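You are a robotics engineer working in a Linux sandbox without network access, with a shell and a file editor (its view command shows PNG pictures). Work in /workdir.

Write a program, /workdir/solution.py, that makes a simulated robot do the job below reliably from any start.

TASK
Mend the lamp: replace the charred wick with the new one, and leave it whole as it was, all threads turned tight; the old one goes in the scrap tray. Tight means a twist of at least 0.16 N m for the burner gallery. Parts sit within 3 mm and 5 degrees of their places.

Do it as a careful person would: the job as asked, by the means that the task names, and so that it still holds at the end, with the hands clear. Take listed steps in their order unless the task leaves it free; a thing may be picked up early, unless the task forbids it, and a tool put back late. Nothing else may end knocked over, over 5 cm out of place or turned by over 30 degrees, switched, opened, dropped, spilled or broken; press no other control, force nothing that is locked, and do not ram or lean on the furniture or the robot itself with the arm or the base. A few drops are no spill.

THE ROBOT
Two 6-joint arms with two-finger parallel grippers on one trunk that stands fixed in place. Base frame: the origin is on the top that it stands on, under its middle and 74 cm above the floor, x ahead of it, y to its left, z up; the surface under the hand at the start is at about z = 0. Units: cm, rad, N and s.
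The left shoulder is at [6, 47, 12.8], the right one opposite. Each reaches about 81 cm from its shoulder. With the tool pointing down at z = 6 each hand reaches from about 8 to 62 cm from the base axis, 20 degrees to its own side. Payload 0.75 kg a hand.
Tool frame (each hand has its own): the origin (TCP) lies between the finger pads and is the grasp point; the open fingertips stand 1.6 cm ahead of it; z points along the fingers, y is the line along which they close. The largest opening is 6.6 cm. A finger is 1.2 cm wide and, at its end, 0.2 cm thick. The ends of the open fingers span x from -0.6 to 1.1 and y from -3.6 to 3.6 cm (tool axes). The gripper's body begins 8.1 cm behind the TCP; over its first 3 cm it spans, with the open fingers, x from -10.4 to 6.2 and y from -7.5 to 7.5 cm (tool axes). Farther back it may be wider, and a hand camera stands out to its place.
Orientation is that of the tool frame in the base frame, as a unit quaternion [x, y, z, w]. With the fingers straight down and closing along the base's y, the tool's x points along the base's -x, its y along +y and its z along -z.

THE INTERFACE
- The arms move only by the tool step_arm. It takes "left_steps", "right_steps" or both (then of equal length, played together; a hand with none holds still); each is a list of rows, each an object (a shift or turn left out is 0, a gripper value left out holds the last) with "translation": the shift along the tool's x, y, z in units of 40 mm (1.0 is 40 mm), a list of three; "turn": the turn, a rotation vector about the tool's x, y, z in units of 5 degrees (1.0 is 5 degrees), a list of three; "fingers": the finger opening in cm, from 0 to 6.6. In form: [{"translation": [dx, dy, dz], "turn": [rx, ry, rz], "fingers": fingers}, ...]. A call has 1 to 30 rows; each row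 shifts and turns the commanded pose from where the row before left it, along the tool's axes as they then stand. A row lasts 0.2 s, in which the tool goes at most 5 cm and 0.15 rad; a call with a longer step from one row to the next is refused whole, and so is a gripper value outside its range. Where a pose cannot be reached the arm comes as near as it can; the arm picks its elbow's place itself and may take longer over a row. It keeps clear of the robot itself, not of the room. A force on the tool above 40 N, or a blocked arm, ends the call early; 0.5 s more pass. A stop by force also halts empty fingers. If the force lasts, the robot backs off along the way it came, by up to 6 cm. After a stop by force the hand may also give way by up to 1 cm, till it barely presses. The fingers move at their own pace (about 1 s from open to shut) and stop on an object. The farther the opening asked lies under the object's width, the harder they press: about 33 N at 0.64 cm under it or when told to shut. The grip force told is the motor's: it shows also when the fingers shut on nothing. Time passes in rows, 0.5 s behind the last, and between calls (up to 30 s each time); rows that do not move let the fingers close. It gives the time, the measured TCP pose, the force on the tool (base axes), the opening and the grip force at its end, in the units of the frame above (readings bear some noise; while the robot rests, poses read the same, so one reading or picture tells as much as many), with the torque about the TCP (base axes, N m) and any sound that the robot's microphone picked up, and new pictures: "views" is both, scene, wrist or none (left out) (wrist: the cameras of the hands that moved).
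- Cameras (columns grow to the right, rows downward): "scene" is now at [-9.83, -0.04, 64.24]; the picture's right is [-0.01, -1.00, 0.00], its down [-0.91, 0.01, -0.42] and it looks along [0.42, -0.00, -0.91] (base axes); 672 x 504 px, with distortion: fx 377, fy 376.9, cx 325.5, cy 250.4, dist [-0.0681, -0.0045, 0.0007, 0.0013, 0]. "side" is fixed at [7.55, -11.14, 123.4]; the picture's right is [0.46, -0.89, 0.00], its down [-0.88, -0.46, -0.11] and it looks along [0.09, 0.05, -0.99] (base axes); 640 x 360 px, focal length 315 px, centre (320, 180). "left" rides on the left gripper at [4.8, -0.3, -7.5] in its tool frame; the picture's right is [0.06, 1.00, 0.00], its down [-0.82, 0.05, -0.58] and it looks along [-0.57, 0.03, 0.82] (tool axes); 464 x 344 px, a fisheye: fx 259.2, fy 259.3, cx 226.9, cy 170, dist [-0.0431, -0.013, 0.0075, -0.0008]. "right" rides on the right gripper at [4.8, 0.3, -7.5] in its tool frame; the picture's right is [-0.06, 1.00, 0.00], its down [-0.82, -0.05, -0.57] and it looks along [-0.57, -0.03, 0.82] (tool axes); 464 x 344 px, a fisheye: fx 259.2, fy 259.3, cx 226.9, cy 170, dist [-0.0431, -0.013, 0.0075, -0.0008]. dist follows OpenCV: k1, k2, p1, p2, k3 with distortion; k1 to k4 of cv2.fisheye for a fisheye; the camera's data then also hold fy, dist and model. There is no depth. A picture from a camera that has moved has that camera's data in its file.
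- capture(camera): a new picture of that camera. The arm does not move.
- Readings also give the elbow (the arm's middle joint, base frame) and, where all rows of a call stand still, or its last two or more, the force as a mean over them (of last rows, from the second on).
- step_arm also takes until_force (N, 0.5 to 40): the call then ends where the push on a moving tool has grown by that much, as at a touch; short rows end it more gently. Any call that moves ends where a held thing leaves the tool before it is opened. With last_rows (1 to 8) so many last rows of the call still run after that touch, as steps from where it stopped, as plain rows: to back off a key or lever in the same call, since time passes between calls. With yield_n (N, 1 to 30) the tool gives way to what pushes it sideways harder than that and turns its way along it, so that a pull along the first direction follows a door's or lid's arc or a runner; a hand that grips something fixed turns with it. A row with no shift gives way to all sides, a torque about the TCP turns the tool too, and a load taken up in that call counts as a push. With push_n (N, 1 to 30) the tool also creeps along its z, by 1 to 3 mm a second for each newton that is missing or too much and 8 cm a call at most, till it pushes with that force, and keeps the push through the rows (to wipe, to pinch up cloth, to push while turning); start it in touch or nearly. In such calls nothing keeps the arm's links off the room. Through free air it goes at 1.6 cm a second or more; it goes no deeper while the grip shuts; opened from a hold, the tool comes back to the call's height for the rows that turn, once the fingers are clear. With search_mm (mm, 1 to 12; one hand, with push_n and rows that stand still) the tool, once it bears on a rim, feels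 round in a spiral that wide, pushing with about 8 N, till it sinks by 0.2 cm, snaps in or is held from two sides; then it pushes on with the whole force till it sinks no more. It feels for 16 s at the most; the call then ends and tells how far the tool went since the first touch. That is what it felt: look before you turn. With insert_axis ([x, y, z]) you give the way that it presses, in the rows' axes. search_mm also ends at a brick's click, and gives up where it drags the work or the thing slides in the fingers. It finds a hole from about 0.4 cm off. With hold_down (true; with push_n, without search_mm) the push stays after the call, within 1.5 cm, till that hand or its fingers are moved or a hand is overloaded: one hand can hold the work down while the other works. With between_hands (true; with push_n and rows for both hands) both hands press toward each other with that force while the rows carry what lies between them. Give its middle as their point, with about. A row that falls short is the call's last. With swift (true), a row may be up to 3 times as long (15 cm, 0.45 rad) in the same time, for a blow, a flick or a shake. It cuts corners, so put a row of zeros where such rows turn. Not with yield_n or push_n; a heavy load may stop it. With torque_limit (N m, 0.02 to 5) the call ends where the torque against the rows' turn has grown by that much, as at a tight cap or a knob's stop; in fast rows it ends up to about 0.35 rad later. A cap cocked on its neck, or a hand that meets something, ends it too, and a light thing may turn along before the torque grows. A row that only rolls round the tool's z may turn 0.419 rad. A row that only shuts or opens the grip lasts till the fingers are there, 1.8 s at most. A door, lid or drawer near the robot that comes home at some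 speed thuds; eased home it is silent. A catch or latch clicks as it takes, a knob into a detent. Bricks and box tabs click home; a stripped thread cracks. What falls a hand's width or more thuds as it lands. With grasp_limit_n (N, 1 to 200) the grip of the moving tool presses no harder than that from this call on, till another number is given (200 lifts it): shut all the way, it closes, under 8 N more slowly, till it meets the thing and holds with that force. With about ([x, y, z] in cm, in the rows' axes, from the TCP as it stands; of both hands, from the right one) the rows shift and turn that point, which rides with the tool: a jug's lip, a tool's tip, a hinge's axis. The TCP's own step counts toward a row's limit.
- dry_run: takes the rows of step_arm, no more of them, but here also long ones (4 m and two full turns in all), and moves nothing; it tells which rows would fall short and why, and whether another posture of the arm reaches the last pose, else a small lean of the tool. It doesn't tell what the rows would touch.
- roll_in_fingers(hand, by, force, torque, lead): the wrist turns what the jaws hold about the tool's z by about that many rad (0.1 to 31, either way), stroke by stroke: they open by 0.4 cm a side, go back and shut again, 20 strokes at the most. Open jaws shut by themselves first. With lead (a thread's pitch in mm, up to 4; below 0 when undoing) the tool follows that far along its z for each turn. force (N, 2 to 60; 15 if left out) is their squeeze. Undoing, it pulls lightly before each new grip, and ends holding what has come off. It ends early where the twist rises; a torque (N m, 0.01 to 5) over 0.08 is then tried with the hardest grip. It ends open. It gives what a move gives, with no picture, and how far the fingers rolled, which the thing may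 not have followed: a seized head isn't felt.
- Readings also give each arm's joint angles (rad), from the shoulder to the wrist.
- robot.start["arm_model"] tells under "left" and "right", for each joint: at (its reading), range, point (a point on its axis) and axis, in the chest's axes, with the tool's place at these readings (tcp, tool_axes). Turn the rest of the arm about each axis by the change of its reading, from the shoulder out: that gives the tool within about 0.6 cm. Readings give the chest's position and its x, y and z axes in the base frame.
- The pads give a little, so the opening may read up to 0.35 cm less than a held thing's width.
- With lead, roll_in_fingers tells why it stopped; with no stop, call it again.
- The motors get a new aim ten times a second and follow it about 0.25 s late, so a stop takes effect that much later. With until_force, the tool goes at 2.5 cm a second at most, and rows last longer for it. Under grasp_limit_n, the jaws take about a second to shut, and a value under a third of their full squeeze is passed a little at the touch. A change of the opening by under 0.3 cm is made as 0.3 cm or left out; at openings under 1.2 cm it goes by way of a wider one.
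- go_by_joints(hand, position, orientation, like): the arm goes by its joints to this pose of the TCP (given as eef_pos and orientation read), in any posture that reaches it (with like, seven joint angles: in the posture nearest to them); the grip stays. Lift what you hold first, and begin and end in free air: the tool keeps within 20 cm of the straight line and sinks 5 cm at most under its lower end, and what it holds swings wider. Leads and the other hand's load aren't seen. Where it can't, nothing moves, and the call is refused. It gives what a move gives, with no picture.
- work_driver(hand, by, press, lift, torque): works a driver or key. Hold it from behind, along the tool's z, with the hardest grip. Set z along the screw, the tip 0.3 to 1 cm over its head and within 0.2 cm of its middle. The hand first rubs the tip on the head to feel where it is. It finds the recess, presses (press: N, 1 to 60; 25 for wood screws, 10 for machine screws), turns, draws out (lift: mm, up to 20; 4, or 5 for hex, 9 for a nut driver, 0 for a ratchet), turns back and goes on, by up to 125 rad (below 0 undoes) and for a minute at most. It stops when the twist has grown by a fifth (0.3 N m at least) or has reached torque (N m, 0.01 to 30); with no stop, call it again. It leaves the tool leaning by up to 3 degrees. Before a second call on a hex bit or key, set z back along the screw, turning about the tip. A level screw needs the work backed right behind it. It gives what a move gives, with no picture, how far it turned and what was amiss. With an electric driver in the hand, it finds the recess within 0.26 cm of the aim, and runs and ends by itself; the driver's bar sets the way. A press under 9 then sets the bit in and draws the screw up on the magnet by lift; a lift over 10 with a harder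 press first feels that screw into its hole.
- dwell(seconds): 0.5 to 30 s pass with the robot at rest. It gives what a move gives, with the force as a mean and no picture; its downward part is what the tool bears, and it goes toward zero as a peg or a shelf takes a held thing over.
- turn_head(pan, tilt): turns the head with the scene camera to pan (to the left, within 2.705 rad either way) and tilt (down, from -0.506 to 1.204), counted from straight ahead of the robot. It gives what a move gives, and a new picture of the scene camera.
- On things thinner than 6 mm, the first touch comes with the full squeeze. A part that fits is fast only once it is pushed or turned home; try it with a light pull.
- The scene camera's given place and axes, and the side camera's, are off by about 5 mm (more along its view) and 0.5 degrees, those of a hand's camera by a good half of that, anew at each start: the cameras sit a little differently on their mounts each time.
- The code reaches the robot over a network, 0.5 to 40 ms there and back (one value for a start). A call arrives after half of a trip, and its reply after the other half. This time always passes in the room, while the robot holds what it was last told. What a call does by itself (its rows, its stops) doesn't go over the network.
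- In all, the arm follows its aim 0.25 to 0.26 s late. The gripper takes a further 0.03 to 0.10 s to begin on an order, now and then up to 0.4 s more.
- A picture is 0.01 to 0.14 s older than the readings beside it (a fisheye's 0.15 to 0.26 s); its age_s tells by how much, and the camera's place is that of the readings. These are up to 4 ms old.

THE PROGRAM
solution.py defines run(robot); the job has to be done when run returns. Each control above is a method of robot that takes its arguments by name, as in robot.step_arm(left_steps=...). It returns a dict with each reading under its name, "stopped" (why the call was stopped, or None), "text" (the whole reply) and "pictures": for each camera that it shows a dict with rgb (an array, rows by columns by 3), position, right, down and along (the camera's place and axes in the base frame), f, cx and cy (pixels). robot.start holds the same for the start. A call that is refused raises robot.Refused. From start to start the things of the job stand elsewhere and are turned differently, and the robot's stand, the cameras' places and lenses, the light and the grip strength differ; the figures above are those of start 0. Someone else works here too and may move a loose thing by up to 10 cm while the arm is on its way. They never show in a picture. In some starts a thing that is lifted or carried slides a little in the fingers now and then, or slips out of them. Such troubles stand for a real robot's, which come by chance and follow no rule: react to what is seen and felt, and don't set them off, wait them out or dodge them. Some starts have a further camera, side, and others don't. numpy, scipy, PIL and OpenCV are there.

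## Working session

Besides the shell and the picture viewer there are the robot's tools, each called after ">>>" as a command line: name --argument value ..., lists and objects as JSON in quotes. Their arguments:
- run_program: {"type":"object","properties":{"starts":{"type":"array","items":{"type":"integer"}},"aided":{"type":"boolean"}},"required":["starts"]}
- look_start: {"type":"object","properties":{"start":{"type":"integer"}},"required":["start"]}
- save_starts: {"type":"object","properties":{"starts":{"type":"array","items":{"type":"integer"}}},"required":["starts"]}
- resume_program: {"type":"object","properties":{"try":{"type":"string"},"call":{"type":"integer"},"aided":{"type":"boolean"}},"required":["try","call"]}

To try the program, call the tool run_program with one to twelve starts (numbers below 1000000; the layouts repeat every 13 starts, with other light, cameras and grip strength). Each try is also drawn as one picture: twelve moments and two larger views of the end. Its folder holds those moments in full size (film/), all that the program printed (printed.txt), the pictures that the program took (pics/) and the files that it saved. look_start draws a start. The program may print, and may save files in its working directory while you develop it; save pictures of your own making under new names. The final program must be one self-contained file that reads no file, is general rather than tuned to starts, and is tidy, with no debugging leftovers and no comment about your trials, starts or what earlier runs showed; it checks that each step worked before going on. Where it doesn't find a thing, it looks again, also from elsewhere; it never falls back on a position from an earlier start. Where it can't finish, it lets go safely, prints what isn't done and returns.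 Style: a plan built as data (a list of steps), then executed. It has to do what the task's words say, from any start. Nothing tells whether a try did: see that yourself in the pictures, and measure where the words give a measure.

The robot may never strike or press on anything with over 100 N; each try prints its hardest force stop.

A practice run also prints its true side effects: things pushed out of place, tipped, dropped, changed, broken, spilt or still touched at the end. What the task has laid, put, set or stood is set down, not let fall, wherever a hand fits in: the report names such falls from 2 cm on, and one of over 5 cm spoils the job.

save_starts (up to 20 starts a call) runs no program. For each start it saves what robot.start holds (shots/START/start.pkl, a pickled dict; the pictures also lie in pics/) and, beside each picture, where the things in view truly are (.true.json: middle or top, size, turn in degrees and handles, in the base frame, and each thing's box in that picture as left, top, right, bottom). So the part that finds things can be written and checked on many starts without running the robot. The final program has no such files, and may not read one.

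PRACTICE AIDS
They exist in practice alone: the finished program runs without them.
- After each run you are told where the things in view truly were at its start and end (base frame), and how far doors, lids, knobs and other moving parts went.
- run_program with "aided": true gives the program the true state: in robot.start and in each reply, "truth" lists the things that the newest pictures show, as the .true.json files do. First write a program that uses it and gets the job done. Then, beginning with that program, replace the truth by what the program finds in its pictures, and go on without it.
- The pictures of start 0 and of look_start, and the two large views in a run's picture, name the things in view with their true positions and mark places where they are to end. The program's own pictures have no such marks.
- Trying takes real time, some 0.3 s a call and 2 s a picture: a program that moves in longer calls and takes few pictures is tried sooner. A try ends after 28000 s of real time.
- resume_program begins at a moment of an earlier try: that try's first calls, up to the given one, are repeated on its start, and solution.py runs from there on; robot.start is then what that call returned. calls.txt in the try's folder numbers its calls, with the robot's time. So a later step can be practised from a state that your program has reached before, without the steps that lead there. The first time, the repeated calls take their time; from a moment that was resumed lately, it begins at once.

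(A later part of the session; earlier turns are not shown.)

```bash
cd /workdir; ls; ls dev; wc -l dev/*.py; cat dev/base.py dev/fit.py
```

```text
dev
pics
runs
shots
solution.py
start0
view
M0.pkl
ba.py
base.py
build.sh
devrun.py
e1.py
e10.py
e11.py
e12.py
e13.py
e14.py
e15.py
e16.py
e17.py
e18.py
e19.py
e2.py
e20.py
e21.py
e22.py
e23.py
e24.py
e25.py
e3.py
e4.py
e5.py
e6.py
e7.py
e8.py
e9.py
fing.pkl
fingfit.py
fit.py
hand.py
look1.py
look2.py
look3.py
look4.py
look5.py
look6.py
mask0.npy
mont.py
obs0.pkl
show.py
sol.py
u14.py
u21.py
   31 dev/ba.py
  130 dev/base.py
   32 dev/devrun.py
   28 dev/e1.py
   43 dev/e10.py
   27 dev/e11.py
   17 dev/e12.py
   21 dev/e13.py
   31 dev/e14.py
   39 dev/e15.py
   29 dev/e16.py
   33 dev/e17.py
   38 dev/e18.py
   21 dev/e19.py
   22 dev/e2.py
   31 dev/e20.py
   14 dev/e21.py
   20 dev/e22.py
    7 dev/e23.py
   20 dev/e24.py
   11 dev/e25.py
   26 dev/e3.py
   23 dev/e4.py
   45 dev/e5.py
   45 dev/e6.py
   22 dev/e7.py
   16 dev/e8.py
   11 dev/e9.py
   59 dev/fingfit.py
  218 dev/fit.py
   94 dev/hand.py
   16 dev/look1.py
   23 dev/look2.py
   16 dev/look3.py
   30 dev/look4.py
   28 dev/look5.py
   13 dev/look6.py
   17 dev/mont.py
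   14 dev/show.py
    2 dev/sol.py
   21 dev/u14.py
   45 dev/u21.py
 1429 total
import numpy as np, cv2, pickle, time
from scipy.spatial.transform import Rotation as Rot
np.set_printoptions(precision=2, suppress=True, linewidth=200)

def pose_of(r, hand):
    return np.array(r[hand+'_eef_pos'], float), Rot.from_quat(r[hand+'_orientation']).as_matrix()

def tool_R(az, lean=0.0, roll=0.0):
    """az: heading (deg) toward which the fingers lean; lean from straight down"""
    R0 = np.diag([-1.0, 1.0, -1.0])
    return Rot.from_euler('z', az, degrees=True).as_matrix() @ Rot.from_euler('y', -lean, degrees=True).as_matrix() @ R0 @ Rot.from_euler('z', roll, degrees=True).as_matrix()

def rows_between(p0, R0, p1, R1, step=2.5, turn=0.12, n=None):
    rv = Rot.from_matrix(R0.T @ R1).as_rotvec()
    if n is None:
        n = max(1, int(np.ceil(max(np.linalg.norm(p1-p0)/step, np.linalg.norm(rv)/turn))))
    rows = []
    R = R0
    for i in range(n):
        rows.append({'translation': (R.T @ (p1-p0)/n/4).tolist(), 'turn': (np.degrees(rv)/n/5).tolist()})
        R = R @ Rot.from_rotvec(rv/n).as_matrix()
    return rows

LOG = []
def keep(tag, r):
    LOG.append((tag, r))
def dump(name='log.pkl'):
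    pickle.dump(LOG, open(name, 'wb'))

class Kin:
    def __init__(self, start, hand):
        m = start['arm_model'][hand]
        self.idx = [0, 1, 3, 4, 5, 6]
        self.at = np.array(m['at'])[self.idx]
        self.rng = np.array(m['range'])[self.idx]
        C = np.array(start['chest axes']).T; c = np.array(start['chest position'])
        self.pt = np.array(m['point'])[self.idx] @ C.T + c
        ax = np.array(m['axis'])[self.idx] @ C.T
        self.ax = ax/np.linalg.norm(ax, axis=1)[:, None]
        self.tcp = C @ np.array(m['tcp']) + c
        self.R = Rot.from_matrix(C @ np.array(m['tool_axes']).T).as_matrix()
    def fk(self, q, full=False):
        R = np.eye(3); t = np.zeros(3); pts = []; axs = []
        for i in range(6):
            pts.append(R @ self.pt[i] + t); axs.append(R @ self.ax[i])
            Ri = Rot.from_rotvec(self.ax[i]*(q[i]-self.at[i])).as_matrix()
            t = t + R @ (self.pt[i] - Ri @ self.pt[i]); R = R @ Ri
        if full: return R @ self.tcp + t, R @ self.R, np.array(pts), np.array(axs)
        return R @ self.tcp + t, R @ self.R
    def jac(self, q):
        p, R, pts, axs = self.fk(q, True)
        return np.vstack([np.cross(axs, p-pts).T, axs.T])
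    def ik(self, p, R, q=None):
        q = np.array(self.at if q is None else q, float)
        W = np.array([1, 1, 1, 20, 20, 20.])
        for it in range(100):
            pp, RR = self.fk(q)
            e = np.r_[p-pp, Rot.from_matrix(R @ RR.T).as_rotvec()]*W
            if np.linalg.norm(e) < 1e-3: break
            J = self.jac(q)*W[:, None]
            dq = np.linalg.solve(J.T@J+0.5*np.eye(6), J.T@e)
            q = np.clip(q+dq*min(1, 0.3/np.abs(dq).max()), self.rng[:, 0], self.rng[:, 1])
        return q, np.linalg.norm(e)

class Cam:
    def __init__(self, pic):
        self.rgb = pic.get('rgb')
        self.p = np.array(pic['position'], float)
        self.R = Rot.from_matrix(np.array([pic['right'], pic['down'], pic['along']], float).T).as_matrix()
        self.f = np.array([pic['f'], pic.get('fy', pic['f'])]); self.c = np.array([pic['cx'], pic['cy']])
        self.model = pic.get('model', 'pinhole'); self.k = np.array(pic.get('dist', [0]*5), float)
    def proj_cam(self, X):
        X = np.asarray(X, float); k = self.k
        if self.model == 'fisheye':
            r = np.maximum(np.hypot(X[..., 0], X[..., 1]), 1e-9); th = np.arctan2(r, X[..., 2]); t2 = np.minimum(th, 1.5)**2
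            d = X[..., :2]*(th*(1+t2*(k[0]+t2*(k[1]+t2*(k[2]+t2*k[3]))))/r)[..., None]
        else:
            x = X[..., 0]/X[..., 2]; y = X[..., 1]/X[..., 2]; r2 = x*x+y*y
            g = 1+r2*(k[0]+r2*(k[1]+r2*k[4]))
            d = np.stack([x*g+2*k[2]*x*y+k[3]*(r2+2*x*x), y*g+k[2]*(r2+2*y*y)+2*k[3]*x*y], -1)
        return d*self.f+self.c
    def proj(self, P):
        return self.proj_cam((np.asarray(P, float)-self.p) @ self.R)
    def ray_cam(self, uv):
        d = (np.asarray(uv, float)-self.c)/self.f; k = self.k
        if self.model == 'fisheye':
            rd = np.maximum(np.linalg.norm(d, axis=-1), 1e-9); th = rd.copy()
            for _ in range(12):
                t2 = th*th; th = rd/(1+t2*(k[0]+t2*(k[1]+t2*(k[2]+t2*k[3]))))
            return np.concatenate([d*(np.sin(th)/rd)[..., None], np.cos(th)[..., None]], -1)
        X = np.concatenate([d, np.ones(d.shape[:-1]+(1,))], -1)
        for _ in range(12):
            X[..., :2] += d-(self.proj_cam(X)-self.c)/self.f
        return X/np.linalg.norm(X, axis=-1)[..., None]
    def ray(self, uv):
        return self.ray_cam(uv) @ self.R.T
    def on_plane(self, uv, z):
        d = self.ray(uv)
        return self.p+d*((z-self.p[2])/d[..., 2])[..., None]

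class Arm:
    def __init__(self, robot, hand, cmd=None):
        self.robot, self.hand = robot, hand
        self.r = robot.start
        self.p, self.R = pose_of(robot.start, hand) if cmd is None else cmd
    def step(self, rows, **kw):
        self.r = self.robot.step_arm(**{self.hand+'_steps': rows}, **kw)
        return self.r
    def go(self, p, R=None, step=2.5, hold=0, tag=None, **kw):
        p = np.array(p, float); R = self.R if R is None else R
        rows = rows_between(self.p, self.R, p, R, step)+[{}]*hold
        while len(rows) > 30:
            self.step(rows[:30]); rows = rows[30:]
        r = self.step(rows, **kw)
        self.p, self.R = p, R
        self.report(tag or '')
        if tag: keep(tag, r)
        return r
    def report(self, tag=''):
        r = self.r; pm, Rm = pose_of(r, self.hand)
        print(f"{tag:10s} t={r['t']:.1f} {r['stopped']} p={pm} dp={pm-self.p} dR={np.degrees(Rot.from_matrix(Rm@self.R.T).as_rotvec())} F={r[self.hand+'_contact_force']} w={r[self.hand+'_gripper_width']} g={r[self.hand+'_finger_force']}")
    def grip(self, w, tag=None, **kw):
        r = self.step([{'fingers': w}], **kw); self.report(tag or 'grip')
        if tag: keep(tag, r)
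        return r

def joints(r, hand):
    return np.array(r[hand+'_joint angles'])[[0, 1, 3, 4, 5, 6]]
def row_of(p0, R0, p1, R1):
    return {'translation': (R0.T @ (p1-p0)/4).tolist(), 'turn': (np.degrees(Rot.from_matrix(R0.T @ R1).as_rotvec())/5).tolist()}
from base import *
from scipy.ndimage import map_coordinates

# material -> colour weights (R, G, B): an edge between two materials is sought in the difference of their weights
MAT = {'none': (0, 0, 0), 'brass': (1, 0, -1), 'green': (-1, 1, 0), 'white': (.33, .33, .33), 'dark': (-.33, -.33, -.33),
       'wood': (1, 0, -1), 'blue': (-1, 0, 1), 'any': (0, 0, 0), 'grey': (0, 0, 0)}
NAMES = list(MAT); WEIGHT = np.array([MAT[n] for n in NAMES], float); ANY = NAMES.index('any')

class Shape:
    def __init__(self, *profiles):
        seg = []
        for prof in profiles:
            m = None
            for a, b in zip(prof[:-1], prof[1:]):
                m = a[2] if len(a) > 2 else m
                seg.append((a[0], a[1], b[0], b[1] + (1e-3 if abs(b[1]-a[1]) < 1e-3 else 0), NAMES.index(m)))
        self.seg = np.array(seg)
        self.vert = np.unique(np.array([p[:2] for prof in profiles for p in prof if p[0] > 0.05], float), axis=0)
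    def cast(self, o, d):
        r0, z0, r1, z1, m = self.seg.T
        b = (r1-r0)/(z1-z0); a = r0+b*(o[2]-z0)
        A = (d[:, 0]**2+d[:, 1]**2)[:, None]-(d[:, 2:3]*b)**2
        B = (d[:, :2] @ o[:2])[:, None]-d[:, 2:3]*a*b
        D = B*B-A*(o[:2] @ o[:2]-a*a)
        s = np.sqrt(np.maximum(D, 0)); A = np.where(np.abs(A) < 1e-12, 1e-12, A)
        best = np.full(A.shape, np.inf)
        for t in ((-B-s)/A, (-B+s)/A):
            u = (o[2]+t*d[:, 2:3]-z0)/(z1-z0)
            best = np.minimum(best, np.where((D > 0) & (u >= 0) & (u <= 1) & (t > 0), t, np.inf))
        k = best.argmin(1); t = best[np.arange(len(d)), k]
        return t, np.where(np.isfinite(t), m[k], 0).astype(int)
    def curves(self, o, f, gap=4.0):
        P, T, ID = [], [], []
        for i, (r, z) in enumerate(self.vert):
            n = int(np.clip(2*np.pi*r*f/np.linalg.norm(o-[0, 0, z])/gap, 16, 200))
            a = np.arange(n)*2*np.pi/n
            P.append(np.c_[r*np.cos(a), r*np.sin(a), np.full(n, z)]); T.append(np.c_[-np.sin(a), np.cos(a), np.zeros(n)]); ID.append(np.full(n, i))
        rho, phi = np.hypot(o[0], o[1]), np.arctan2(o[1], o[0])
        for j, (r0, z0, r1, z1, m) in enumerate(self.seg):
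            c = (r0+(r1-r0)/(z1-z0)*(o[2]-z0))/max(rho, 1e-6)
            if abs(c) < 1:
                for a in (phi+np.arccos(c), phi-np.arccos(c)):
                    e = np.array([[r0*np.cos(a), r0*np.sin(a), z0], [r1*np.cos(a), r1*np.sin(a), z1]])
                    v = e[1]-e[0]; w = e[0]-o
                    n = int(np.linalg.norm(np.cross(v, w))*f/(w @ w)/gap+0.5)
                    if n:
                        P.append(e[0]+((np.arange(n)+.5)/n)[:, None]*v); T.append(np.tile(v/np.linalg.norm(v), (n, 1))); ID.append(np.full(n, -1-j))
        return np.vstack(P), np.vstack(T), np.concatenate(ID)

def frame_of(axis):
    z = axis/np.linalg.norm(axis)
    x = np.cross([0, 1, 0] if abs(z[1]) < .9 else [1, 0, 0], z); x /= np.linalg.norm(x)
    return np.c_[x, np.cross(z, x), z]

def outline(cam, shape, t, R, others=(), gap=4.0):
    """visible material edges of shape at (t, R) in the camera frame"""
    o = -R.T @ t
    P, T, ID = shape.curves(o, cam.f[0], gap)
    X = P @ R.T+t
    uv = cam.proj_cam(X); tan = cam.proj_cam(X+0.01*T @ R.T)-uv
    h, w = cam.rgb.shape[:2]
    ln = np.linalg.norm(tan, axis=1)
    ok = (X[:, 2] > 1) & (uv[:, 0] > 3) & (uv[:, 0] < w-4) & (uv[:, 1] > 3) & (uv[:, 1] < h-4) & (ln > 1e-6)
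    P, X, uv, ID = P[ok], X[ok], uv[ok], ID[ok]
    n = tan[ok][:, ::-1]*[1, -1]/ln[ok, None]
    dist = np.linalg.norm(X, axis=1)
    ok = shape.cast(o, (X/dist[:, None]) @ R)[0] > dist-0.15
    P, X, uv, ID, n, dist = P[ok], X[ok], uv[ok], ID[ok], n[ok], dist[ok]
    lab = []; hid = np.zeros(len(P), bool)
    for s in (-0.4, 0.4):
        d = cam.ray_cam(uv+s*n)
        tt, m = shape.cast(o, d @ R)
        for sh, t2, R2 in others:
            t3, m3 = sh.cast(-R2.T @ t2, d @ R2)
            hid |= t3 < dist-0.1
            m = np.where(t3 < tt, m3, m); tt = np.minimum(tt, t3)
        lab.append(m)
    wgt = WEIGHT[lab[1]]-WEIGHT[lab[0]]
    ok = (np.abs(wgt).sum(1) > .1) & ~hid & (lab[0] != ANY) & (lab[1] != ANY)
    mask = getattr(cam, 'mask', None)
    if mask is not None:
        ok &= ~mask[np.round(uv[:, 1]).astype(int), np.round(uv[:, 0]).astype(int)]
    wgt = wgt[ok]
    return dict(P=P[ok], uv=uv[ok], n=n[ok], w=wgt/np.linalg.norm(wgt, axis=1)[:, None], id=ID[ok])

def seek(cam, e, reach, floor=2.0):
    """offset along each normal to the best edge, and its strength"""
    if not hasattr(cam, 'img'): cam.img = cv2.GaussianBlur(cam.rgb.astype(np.float32), (0, 0), 0.6)
    s = np.arange(-reach-1, reach+1.01, 0.5)
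    tang = e['n'][:, ::-1]*[1, -1]
    prof = 0
    for k in (-1.2, 0, 1.2):
        g = (e['uv']+k*tang)[:, None, :]+s[None, :, None]*e['n'][:, None, :]
        prof = prof+cv2.remap(cam.img, g[..., 0].astype(np.float32), g[..., 1].astype(np.float32), cv2.INTER_CUBIC, borderMode=cv2.BORDER_REPLICATE)/3
    v = np.einsum('nsc,nc->ns', prof, e['w'])
    g = v[:, 2:]-v[:, :-2]; s = s[1:-1]
    peak = (g[:, 1:-1] >= g[:, :-2]) & (g[:, 1:-1] > g[:, 2:]) & (g[:, 1:-1] > floor)
    sc = np.where(peak, np.sqrt(np.maximum(g[:, 1:-1], 0))*np.exp(-0.5*(s[1:-1]/(0.7*reach))**2), 0)
    k = sc.argmax(1)+1; i = np.arange(len(k))
    a, b, c = g[i, k-1], g[i, k], g[i, k+1]
    off = s[k]+0.25*(a-c)/np.minimum(a-2*b+c, -1e-6)
    good = sc.max(1) > 0
    return np.where(good, off, 0), np.where(good, b, 0)

def coarse(cam, shape, t, R, span, others=(), depths=(1.0,)):
    """turn the view to the image shift at which the outline meets most edges"""
    img = cv2.GaussianBlur(cam.rgb.astype(np.float32), (0, 0), 1.5)
    gx = cv2.Sobel(img, cv2.CV_32F, 1, 0)/8; gy = cv2.Sobel(img, cv2.CV_32F, 0, 1)/8
    if getattr(cam, 'mask', None) is not None: gx[cam.mask] = 0; gy[cam.mask] = 0
    h, w = img.shape[:2]; best = (-1e9,)
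    sh = np.stack(np.meshgrid(*[np.arange(-span, span+1, 2)]*2), -1).reshape(-1, 2)
    e0 = outline(cam, shape, t, R, others, gap=8)
    if len(e0['P']) < 5: return t, R, 0
    mid = e0['P'].mean(0) @ R.T+t
    for k in depths:
        tk = t+(k-1)*mid
        X = e0['P'] @ R.T+tk
        uv = cam.proj_cam(X)
        q = np.round(uv[None]+sh[:, None]).astype(int)
        u, v = np.clip(q[..., 0], 0, w-1), np.clip(q[..., 1], 0, h-1)
        g = np.einsum('snc,nc->sn', gx[v, u], e0['w']*e0['n'][:, :1])+np.einsum('snc,nc->sn', gy[v, u], e0['w']*e0['n'][:, 1:])
        sc = np.clip(g, -2, 6).mean(1)
        if sc.max() > best[0]: best = (sc.max(), tk, sh[sc.argmax()], k*mid)
    sc, tk, d, m = best
    a = m/np.linalg.norm(m); b = cam.ray_cam(cam.proj_cam(m)+d)
    Q = Rot.from_rotvec(np.cross(a, b)).as_matrix()
    return Q @ tk, Q @ R, sc

def refine(cam, shape, t, R, reaches=(8, 6, 4, 3, 2, 2), others=(), sig_t=2.0, sig_r=0.1, pivot=None):
    t0, R0 = t.copy(), R.copy()
    pv = np.array([0, 0, shape.vert[:, 1].mean() if pivot is None else pivot])
    for reach in reaches:
        e = outline(cam, shape, t, R, others)
        if len(e['P']) < 8: return t, R, dict(n=0, share=0, rms=9, cov=np.eye(5)*1e3, e=e, off=np.zeros(len(e['P'])), w=np.zeros(len(e['P'])))
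        off, g = seek(cam, e, reach)
        tgt = e['uv']+off[:, None]*e['n']
        for it in range(4):
            Y = (e['P']-pv) @ R.T; X = Y+t+R @ pv
            uv = cam.proj_cam(X); res = ((tgt-uv)*e['n']).sum(1)
            G = np.stack([((cam.proj_cam(X+1e-3*a)-uv)*e['n']).sum(1)*1e3 for a in np.eye(3)], 1)
            J = np.c_[G, np.cross(Y, G) @ R[:, :2]]
            c = max(0.5, reach/(2+it))
            w = np.minimum(g/8, 1)/(1+(res/c)**2)**2
            prior = np.r_[[1/sig_t**2]*3, [1/sig_r**2]*2]
            dev = np.r_[t0+R0 @ pv-t-R @ pv, np.cross(R[:, 2], R0[:, 2]) @ R[:, :2]]
            H = (J.T*w) @ J+np.diag(prior)
            dx = np.linalg.solve(H, (J.T*w) @ res+prior*dev)
            Rn = Rot.from_rotvec(R[:, :2] @ dx[3:]).as_matrix() @ R
            t = t+R @ pv+dx[:3]-Rn @ pv; R = Rn
    inl = (g > 0) & (np.abs(res) < 1.0)
    return t, R, dict(n=int(inl.sum()), share=inl.mean(), rms=float(np.sqrt(np.mean(res[inl]**2))) if inl.any() else 9, cov=np.linalg.inv(H), e=e, off=off, res=res, w=w, g=g, tgt=tgt)

def draw(cam, infos, S=2.0, flip=True, crop=None):
    im = cv2.resize(cam.rgb[..., ::-1], None, fx=S, fy=S, interpolation=cv2.INTER_CUBIC)
    for info in infos:
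        e = info.get('e', info)
        good = (info['g'] > 0) & (np.abs(info['res']) < 1) if 'res' in info else np.ones(len(e['uv']), bool)
        for p, k in zip(e['uv'], good):
            cv2.circle(im, tuple(np.round(((p+.5)*S-.5)*16).astype(int)), 14, (255, 0, 255) if k else (0, 0, 255), -1, cv2.LINE_AA, 4)
    if crop is not None:
        x0, y0, x1, y1 = [int(v*S) for v in crop]; im = im[max(y0,0):y1, max(x0,0):x1]
    return im[::-1, ::-1].copy() if flip else im

def in_cam(cam, p, R=np.eye(3)):
    return cam.R.T @ (np.asarray(p, float)-cam.p), cam.R.T @ R

def gn(f, z, n_rob, iters=3, c=2.0):
    """robust on the first n_rob residuals"""
    for _ in range(iters):
        r = f(z)
        J = np.stack([(f(z+1e-5*e)-r)*1e5 for e in np.eye(len(z))], 1)
        w = np.ones(len(r)); w[:n_rob] = 1/(1+(r[:n_rob]/c)**2)
        H = (J.T*w) @ J+1e-6*np.eye(len(z))
        z = z-np.linalg.solve(H, (J.T*w) @ r)
    gn.cov = np.linalg.inv(H)
    return z

MOUNT = {'left': ([4.75, -0.29, -7.5], [0.21949, 0.20687, -0.6533, -0.69442]), 'right': ([4.75, 0.29, -7.5], [0.20712, 0.21955, -0.69378, -0.65389])}
FINGER = np.array([[1.604, 1.971, -2.2], [0.886, 0.028, 1.704], [-0.11, -0.005, 1.615], [-2.562, 0.69, -5.0]])
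def finger_edges(cam, p, R, w):
    P = []; T = []
    for s in (1, -1):
        W = (FINGER+[0, w/2, 0])*[1, s, 1]
        for k, (n, a, b) in enumerate([(16, .3, .95), (8, .2, .8), (24, .04, .9)]):
            P.append(W[k]+np.linspace(a, b, n)[:, None]*(W[k+1]-W[k])); T.append(np.tile(W[k+1]-W[k], (n, 1))*s)
    P, T = np.vstack(P), np.vstack(T)
    uv = cam.proj_cam((P-p) @ R); t = cam.proj_cam((P+.001*T-p) @ R)-uv
    return uv, t[:, ::-1]*[-1, 1]/np.linalg.norm(t, axis=1)[:, None]
def fit_mount(hand, cams_w):
    p0 = np.array(MOUNT[hand][0]); R0 = Rot.from_quat(MOUNT[hand][1]).as_matrix()
    at = lambda x: (p0+x[:3], R0 @ Rot.from_rotvec(x[3:]).as_matrix())
    cam, w = cams_w[0]
    g = cv2.GaussianBlur(np.minimum(cam.rgb.max(2), 100).astype(np.float32), (0, 0), 1.5); best = (-1e9,)
    for d in np.stack(np.meshgrid(*[np.arange(-.8, .81, .16)]*3), -1).reshape(-1, 3):
        uv, n = finger_edges(cam, p0+d, R0, w); a = np.clip(np.round(uv+2*n).astype(int), 0, [463, 343]); b = np.clip(np.round(uv-2*n).astype(int), 0, [463, 343])
        sc = (g[a[:, 1], a[:, 0]]-g[b[:, 1], b[:, 0]]).mean()
        if sc > best[0]: best = (sc, d)
    x = np.r_[best[1], 0, 0, 0]
    for reach in (5, 4, 3, 2, 2):
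        obs = []
        for cam, w in cams_w:
            uv, n = finger_edges(cam, *at(x), w); off, g = seek(cam, dict(uv=uv, n=n, w=np.full((len(uv), 3), .577)), reach, 6); obs.append((uv+off[:, None]*n, n, g > 0))
        f = lambda x: np.concatenate([((finger_edges(cam, *at(x), w)[0]-tg)*n).sum(1)*ok/0.4 for (cam, w), (tg, n, ok) in zip(cams_w, obs)]+[x/np.array([.3, .3, .3, .005, .005, .005])])
        x = gn(f, x, 96*len(obs), 2, reach)
    return at(x)
def finger_mask(cam, mount, w):
    p, R = mount
    m = np.zeros(cam.rgb.shape[:2], np.uint8)
    parts = [[FINGER[0], FINGER[1], FINGER[2], FINGER[3], (-3.1, .85, -6.6), (-3, 4, -7), (1.8, 2.9, -4)],
             [(2.1, .9, -3.2), (2.1, 3.2, -3.2), (2.1, 3.4, -4.8), (0, 4, -7.2), (-3, 4, -7.2), (-3, .9, -7.2)]]
    for s in (1, -1):
        for part in parts:
            W = (np.array(part, float)+[0, w/2, 0])*[1, s, 1]
            W = np.vstack([np.linspace(a, b, 8) for a, b in zip(W, np.roll(W, -1, 0))])
            cv2.fillPoly(m, [np.round(cam.proj_cam((W-p) @ R)).astype(np.int32)], 1)
    v, u = np.indices(m.shape)
    m[np.hypot(u-cam.c[0], v-cam.c[1]) > 246] = 1
    return cv2.dilate(m, np.ones((7, 7), np.uint8)) > 0
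```

```bash
cd /workdir; cat dev/hand.py dev/devrun.py dev/u14.py dev/u21.py dev/ba.py dev/show.py dev/build.sh
```

```text
from fit import *
PLAY = np.array([5, 7.5, 8.5, 2.7, 2.7, 5])*1e-3
UP = np.array([0, 0, 1.0])

class Hand:
    def __init__(self, robot, name):
        self.robot, self.name = robot, name
        self.kin = Kin(robot.start, name)
        self.shoulder = self.kin.pt[1]
        self.offset = np.zeros(9); self.play = np.zeros(6); self.views = []
        self.mount = (np.array(MOUNT[name][0]), Rot.from_quat(MOUNT[name][1]).as_matrix())
        self.take(robot.start)
    def take(self, r):
        self.r = r; self.q = joints(r, self.name); self.width = r[self.name+'_gripper_width']
        return r
    def pose(self):
        return self.kin.fk(self.q+self.offset[:6])
    def step(self, rows, **kw):
        return self.take(self.robot.step_arm(**{self.name+'_steps': rows}, **kw))
    def heading(self, p):
        return np.degrees(np.arctan2(p[1]-self.shoulder[1], p[0]-self.shoulder[0]))
    def follow(self, Q, hold=1, **kw):
        q0 = self.q; cmd = q0+self.play; last = self.kin.fk(cmd); rows = []; prev = q0; play = self.play.copy()
        for q in Q:
            d = q-prev; s = np.where(np.abs(d) > 0.0009, np.sign(d), 0); prev = np.where(s != 0, q, prev)
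            play = np.where(s != 0, s*np.maximum(s*play, 0.85*PLAY), play*(0.7 if len(Q) == 1 else 1))
            nxt = self.kin.fk(prev+play); rows.append(row_of(*last, *nxt)); last = nxt
        rows += [{}]*hold
        for i in range(0, len(rows), 30):
            r = self.step(rows[i:i+30], **kw)
            if r['stopped']: self.play = np.zeros(6); return r
        moved = (self.q-q0)*np.sign(play) > 0.0022
        self.play = np.where(moved | (len(Q) > 3), np.clip(play*1.2, -PLAY, PLAY), np.clip(prev+play-self.q, -2.5*PLAY, 2.5*PLAY))
        return r
    def line(self, p, R, step):
        p0, R0 = self.pose(); rv = Rot.from_matrix(R0.T @ R).as_rotvec()
        n = max(1, int(np.ceil(max(np.linalg.norm(p-p0)/step, np.linalg.norm(rv)/min(0.1, step*0.06)))))
        q = self.q+self.offset[:6]; Q = []
        for k in range(1, n+1):
            q, err = self.kin.ik(p0+(p-p0)*k/n, R0 @ Rot.from_rotvec(rv*k/n).as_matrix(), q)
            if err > 0.3: print('   out of reach', err, p)
            Q.append(q-self.offset[:6])
        return Q
    def error(self, p, R):
        pm, Rm = self.pose()
        return np.linalg.norm(pm-p), np.degrees(Rot.from_matrix(Rm @ R.T).magnitude())
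    def move(self, p, R=None, step=2.0, tol=0.5, tries=6, **kw):
        p = np.array(p, float); R = self.pose()[1] if R is None else R
        for i in range(tries):
            r = self.follow(self.line(p, R, step), **kw)
            e, a = self.error(p, R)
            if r['stopped'] or (e < tol and a < 0.25+3*tol): break
        print(f'   {self.name} move n={i+1} to {p} err={self.pose()[0]-p} {a:.2f} F={r[self.name+"_contact_force"]} w={self.width} {r["stopped"] or ""}')
        return r
    def fingers(self, w, force=None):
        r = self.step([{'fingers': w}], **({'grasp_limit_n': force} if force else {}))
        r = self.step([{}]*2)
        print(f'   {self.name} fingers {w} -> {self.width} grip {r[self.name+"_finger_force"]} F={r[self.name+"_mean force"]} {r["stopped"] or ""}')
        return r
    def cam_pose(self, q, x):
        p, R = self.kin.fk(q+x[:6])
        return p+R @ self.mount[0], R @ self.mount[1] @ Rot.from_rotvec(x[6:9]).as_matrix()
    def look(self, tag=''):
        r = self.step([{}], views='wrist')
        cam = Cam(r['pictures'][self.name]); cam.q = self.q; cam.width = self.width; cam.hand = self.name
        cam.p, cam.R = self.cam_pose(self.q, self.offset)
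        cam.mask = finger_mask(cam, self.mount, self.width)
        cam.mount = self.mount; cam.truth = r.get('truth')
        keep(tag, cam)
        return cam
    def calibrate(self):
        def f(x):
            res = []
            for q, pt, ax, known in self.views:
                p, R = self.cam_pose(q, x)
                res += [(p+R @ pt-known-np.r_[x[9:11], 0])/0.1, (R @ ax)[:2]/0.004]
            return np.concatenate(res+[x/np.array([.04, .015, .015, .05, .05, .05, .005, .005, .005, .5, .5])])
        x = gn(f, np.r_[self.offset, 0, 0], 5*len(self.views), 5, 2.5)
        self.offset = x[:9]
        print('   calib', self.name, np.degrees(x[:9]), x[9:], 'rms', np.sqrt((f(x)[:5*len(self.views)].reshape(-1, 5)**2).mean(0))*[.1, .1, .1, .23, .23])
        return x[9:]

BASE = [(0, 0, 'any'), (6.25, 0), (6.25, 0.35, 'brass'), (2.2, 2.4), (2.2, 3.2), (4.5, 3.83), (5.47, 5.63), (5.55, 6.32), (4.74, 8.01), (2.92, 9.12, 'any'), (2.8, 12.5), (0, 12.5)]
RING = [(6.83, 13.02, 'brass'), (7.95, 13.0), (8.29, 14.0), (7.9, 14.0, 'any'), (7.8, 13.23), (7.0, 13.2), (6.83, 13.02)]
SHADE = [(7.6, 13.2, 'any'), (7.4, 14.8), (5.68, 17.9), (2.95, 19.85, 'green'), (2.95, 21.4), (2.79, 21.4, 'any'), (2.55, 20.0), (0, 20.0)]
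RIM = [(2.06, 24.7, 'white'), (1.8, 24.7), (1.93, 24.47), (1.98, 24.46), (2.06, 24.7)]
LAMP = Shape(BASE, RING, SHADE, RIM)

def locate(cam, shape, p, span=20, axis=UP, **kw):
    t, R = in_cam(cam, p, frame_of(axis))
    if span: t, R, sc = coarse(cam, shape, t, R, span, depths=(.95, 1, 1.05))
    t, R, info = refine(cam, shape, t, R, (8, 6, 4, 3, 2, 2), **kw)
    info['t'], info['R'] = t, R
    return cam.p+cam.R @ t, cam.R @ R[:, 2], info
import os
class Counted:
    def __init__(self, robot, n=0):
        self._r = robot; self.n = n; self.start = robot.start; self.Refused = robot.Refused
    def __getattr__(self, k):
        if k.startswith('_'): raise AttributeError(k)
        def call(**kw):
            self.n += 1
            r = getattr(self._r, k)(**kw)
            if r.get('stopped') or k not in ('step_arm', 'capture') or set(kw) & {'push_n', 'search_mm', 'torque_limit'} or r.get('sound') or r.get('heard'):
                print(f'   [{self.n}] {k}', {a: b for a, b in kw.items() if not a.endswith('_steps')}, '|', ' / '.join(l for l in r['text'].split('\n') if not l.startswith(('left_', 'right_', 'chest', 'head pan', 'right joints', 'left joints'))))
            return r
        return call
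    def __getstate__(self): return {'n': self.n}
    def __setstate__(self, s): self.__dict__.update(s)
def save_state(robot, name, S):
    pickle.dump((robot.n, S), open(f'state_{name}.pkl', 'wb')); print(f'== state {name} at call {robot.n}')
def load_state(robot, path):
    n, S = pickle.load(open(path, 'rb')); robot = Counted(robot, n)
    for h in S['hands']: h.robot = robot
    return robot, S
import sys, types
def register():
    m = types.ModuleType('sol'); sys.modules['sol'] = m
    for k, c in list(globals().items()):
        if isinstance(c, type) and c.__module__ in ('<run_path>', '__main__', 'sol'):
            c.__module__ = 'sol'; setattr(m, k, c)
if __name__ == "<run_path>": register()
def tr(h, *names):
    for t in h.r.get('truth') or []:
        if any(n in t['name'] for n in names): print('      truth', t['name'], t.get('centre'), 'yaw', t.get('yaw'), 'tilt', t.get('tilt'), t.get('size'))
def unit(az): return np.array([np.cos(np.radians(az)), np.sin(np.radians(az)), 0])
BARE = Shape(BASE, RING)
def roll(h, deg, dz=0, **kw):
    n = int(np.ceil(abs(deg)/8))
    h.step([{'translation': [0, 0, -dz/4/n], 'turn': [0, 0, deg/5/n]}]*n+[{}]*2, **kw)
def rep(h, tag):
    r = h.r
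    print(tag, h.pose()[0], 'j6 %.0f' % np.degrees(h.q[5]), h.width, 'F', r['right_mean force'], 'T', r['right_torque'][2], 'LF', r['left_mean force'], r['stopped'] or '', [(t['centre'], t['yaw'], t['tilt']) for t in r.get('truth', []) if t['name'] in ('burner gallery', 'lamp base')])
def T(h, name):
    for t in h.r['truth']:
        if t['name'] == name: return np.array(t['centre'])
def creep(h, d, n, *names):
    p0, R0 = h.pose()
    for k in range(n):
        h.step([{'translation': (R0.T @ np.array(d)/4).tolist()}, {}, {}], views='wrist')
        print(k, h.pose()[0], h.r[h.name+'_mean force'], h.width, h.r['stopped'] or '', [(t['centre'], t['yaw'], t['tilt']) for t in h.r['truth'] if any(n in t['name'] for n in names)])
def servo(h, name, z, off=(0, 0), R=None, n=3):
    R = h.pose()[1] if R is None else R
    for k in range(n):
        h.look('servo'); d = np.r_[T(h, 'lamp base')[:2]+off, z]-T(h, name); print('servo', d)
        if np.abs(d).max() < .12: break
        h.move(h.pose()[0]+d, R, tol=.08, step=.6)
PLAY2 = np.array([5, 7.5, 8.0, 2.0, 2.5, 3.5])*1e-3
DEAD = np.array([1.0, 0.9, 1.2, 2.0, 2.0, 4.0])*1e-3
class Hand2(Hand):
    def __init__(self, old, robot):
        self.__dict__.update(old.__dict__); self.robot = robot
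        self.take(robot.start); self.cmd = self.kin.fk(self.q+old.play)
        self.bias = np.zeros(6); self.play = PLAY2.copy(); self.side = np.zeros(6)
    def take(self, r):
        self.r = r; self.width = r[self.name+'_gripper_width']
        self.q = self.kin.ik(*pose_of(r, self.name), joints(r, self.name))[0]
        if r.get('stopped'): self.cmd = pose_of(r, self.name); self.bias = np.zeros(6)
        return r
    def follow(self, Q, hold=1, learn=1.0, **kw):
        q0 = aim = self.q; rows = []; side = np.zeros(6)
        for q in Q:
            go = np.abs(q-aim) > DEAD
            side = np.where(go, np.sign(q-aim), side); aim = np.where(go, q, aim)
            nxt = self.kin.fk(aim+self.bias+side*self.play)
            rows.append(row_of(*self.cmd, *nxt)); self.cmd = nxt
        rows += [{}]*hold
        for i in range(0, len(rows), 30):
            r = self.step(rows[i:i+30], **kw)
            if r['stopped']: return r
        err = np.clip(aim-self.q, -.008, .008)*np.abs(side)*learn
        self.bias += err*(0.6 if len(Q) > 3 else 0.3)
        self.play = np.clip(self.play+0.12*side*err, 0.4*PLAY2, 2*PLAY2)
        return r
    def line(self, p, R, step):
        p0, R0 = self.pose(); rv = Rot.from_matrix(R0.T @ R).as_rotvec()
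        n = max(1, int(np.ceil(max(np.linalg.norm(p-p0)/step, np.linalg.norm(rv)/min(0.1, step*0.06)))))
        q = self.q+self.offset[:6]; Q = []
        for k in range(1, n+1):
            q, err = self.kin.ik(p0+(p-p0)*k/n, R0 @ Rot.from_rotvec(rv*k/n).as_matrix(), q)
            if err > 0.3: print('   out of reach', err, p)
            Q.append(q-self.offset[:6])
        return Q
def upgrade(robot, S):
    S['hands'] = [h if type(h).__name__ == 'Hand2' else Hand2(h, robot) for h in S['hands']]
    return S['hands']
def descend(h, p, R, dz, n, *names, learn=0.5, look=True):
    for k in range(1, n+1):
        t = p+UP*dz*k
        h.follow([h.line(t, R, 9)[-1]], hold=2, learn=learn, **({'views': 'wrist'} if look else {}))
        print(k, 'err mm', (h.pose()[0]-t)*10, 'z %.2f' % h.pose()[0][2], h.r[h.name+'_mean force'], h.width, h.r['stopped'] or '', h.r.get('heard') or '', [(t['centre'], t['yaw'], t['tilt']) for t in h.r['truth'] if any(n in t['name'] for n in names)] if look else '')
if __name__ == "<run_path>": register()
from fit import *
def bundle(profs, views, sig, reaches=(8,6,4,3,2,2), others=None):
    """profs: list of profiles; views: [cam,t,R]; sig(r,z)->(sr,sz)"""
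    key=sorted({(p[0],p[1]) for pr in profs for p in pr}); V0=np.array(key,float); V=V0.copy()
    S=np.array([sig(*k) if k[0]>0 else (1e-4,1e-4) for k in key])
    cur=lambda: [[(round(float(V[key.index((p[0],p[1]))][0]),3),round(float(V[key.index((p[0],p[1]))][1]),3))+tuple(p[2:]) for p in pr] for pr in profs]
    for reach in reaches:
        sh=Shape(*cur()); n=len(V)*2
        H=np.diag(1/S.ravel()**2); b=((V0-V)/S**2).ravel(); infos=[]
        near=lambda rz: np.abs(V-rz).sum(1).argmin()
        for vi,v in enumerate(views):
            cam=v[0]; v[1],v[2],info=refine(cam,sh,v[1],v[2],(reach,reach),others=v[3] if len(v)>3 else ()); infos.append(info)
            if info['n']<8: continue
            t,R=v[1],v[2]; e=info['e']; P=e['P']; X=P@R.T+t; uv=cam.proj_cam(X)
            G=np.stack([((cam.proj_cam(X+1e-3*a)-uv)*e['n']).sum(1)*1e3 for a in np.eye(3)],1)
            Jp=np.c_[G,np.cross(P@R.T,G)@R[:,:2]]; Gl=G@R
            rad=P[:,:2]/np.linalg.norm(P[:,:2],axis=1)[:,None]; gr=(Gl[:,:2]*rad).sum(1); gz=Gl[:,2]
            Js=np.zeros((len(P),n))
            for k,i in enumerate(e['id']):
                if i>=0: w=[(near(sh.vert[i]),1)]
                else:
                    s=sh.seg[-1-i]; u=(P[k,2]-s[1])/(s[3]-s[1]); w=[(near(s[:2]),1-u),(near(s[2:4]),u)]
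                for j,a in w: Js[k,2*j]+=a*gr[k]; Js[k,2*j+1]+=a*gz[k]
            res=((info['tgt']-uv)*e['n']).sum(1); w=np.minimum(info['g']/8,1)/(1+(res/max(.7,reach/2))**2)
            A=(Jp.T*w)@Jp+np.eye(5)*.1; B=(Jp.T*w)@Js; K=np.linalg.solve(A,B)
            H+=(Js.T*w)@Js-B.T@K; b+=(Js.T*w)@res-K.T@((Jp.T*w)@res)
        V=V+np.linalg.solve(H,b).reshape(-1,2)
        print(reach,'share',np.round([i['share'] for i in infos],2).mean().round(3),'rms',np.mean([i['rms'] for i in infos]).round(3))
    sd=np.sqrt(np.diag(np.linalg.inv(H))).reshape(-1,2)
    for pr in profs: print('  '.join(f"({V[key.index(p[:2])][0]:.2f}±{sd[key.index(p[:2])][0]:.2f},{V[key.index(p[:2])][1]:.2f}±{sd[key.index(p[:2])][1]:.2f})" for p in pr))
    return cur(),infos
import sys; sys.path.insert(0,'/workdir/dev')
from sol import *
def montage(ims, cols, out):
    h=max(i.shape[0] for i in ims); w=max(i.shape[1] for i in ims); rows=(len(ims)+cols-1)//cols
    M=np.zeros((rows*h,cols*w,3),np.uint8)
    for k,i in enumerate(ims): M[k//cols*h:k//cols*h+i.shape[0],k%cols*w:k%cols*w+i.shape[1]]=i
    cv2.imwrite(out,M)
def label(im,t): 
    im=np.ascontiguousarray(im); cv2.putText(im,t,(5,18),0,.6,(0,255,255),2); return im
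if __name__=='__main__':
    log=pickle.load(open(sys.argv[1]+'/log.pkl','rb')); S=float(sys.argv[2]); cols=int(sys.argv[3])
    idx=eval(sys.argv[4]) if len(sys.argv)>4 else range(len(log))
    print([(i,t) for i,(t,c) in enumerate(log)])
    montage([label(draw(log[i][1],[],S,flip=hasattr(log[i][1],'hand')),f'{i} {log[i][0]}') for i in idx],cols,'/workdir/view/a.png')
#!/bin/bash
cd /workdir/dev; cat base.py fit.py hand.py devrun.py "$@" | grep -v '^from \(base\|fit\|hand\) import' > ../solution.py
```

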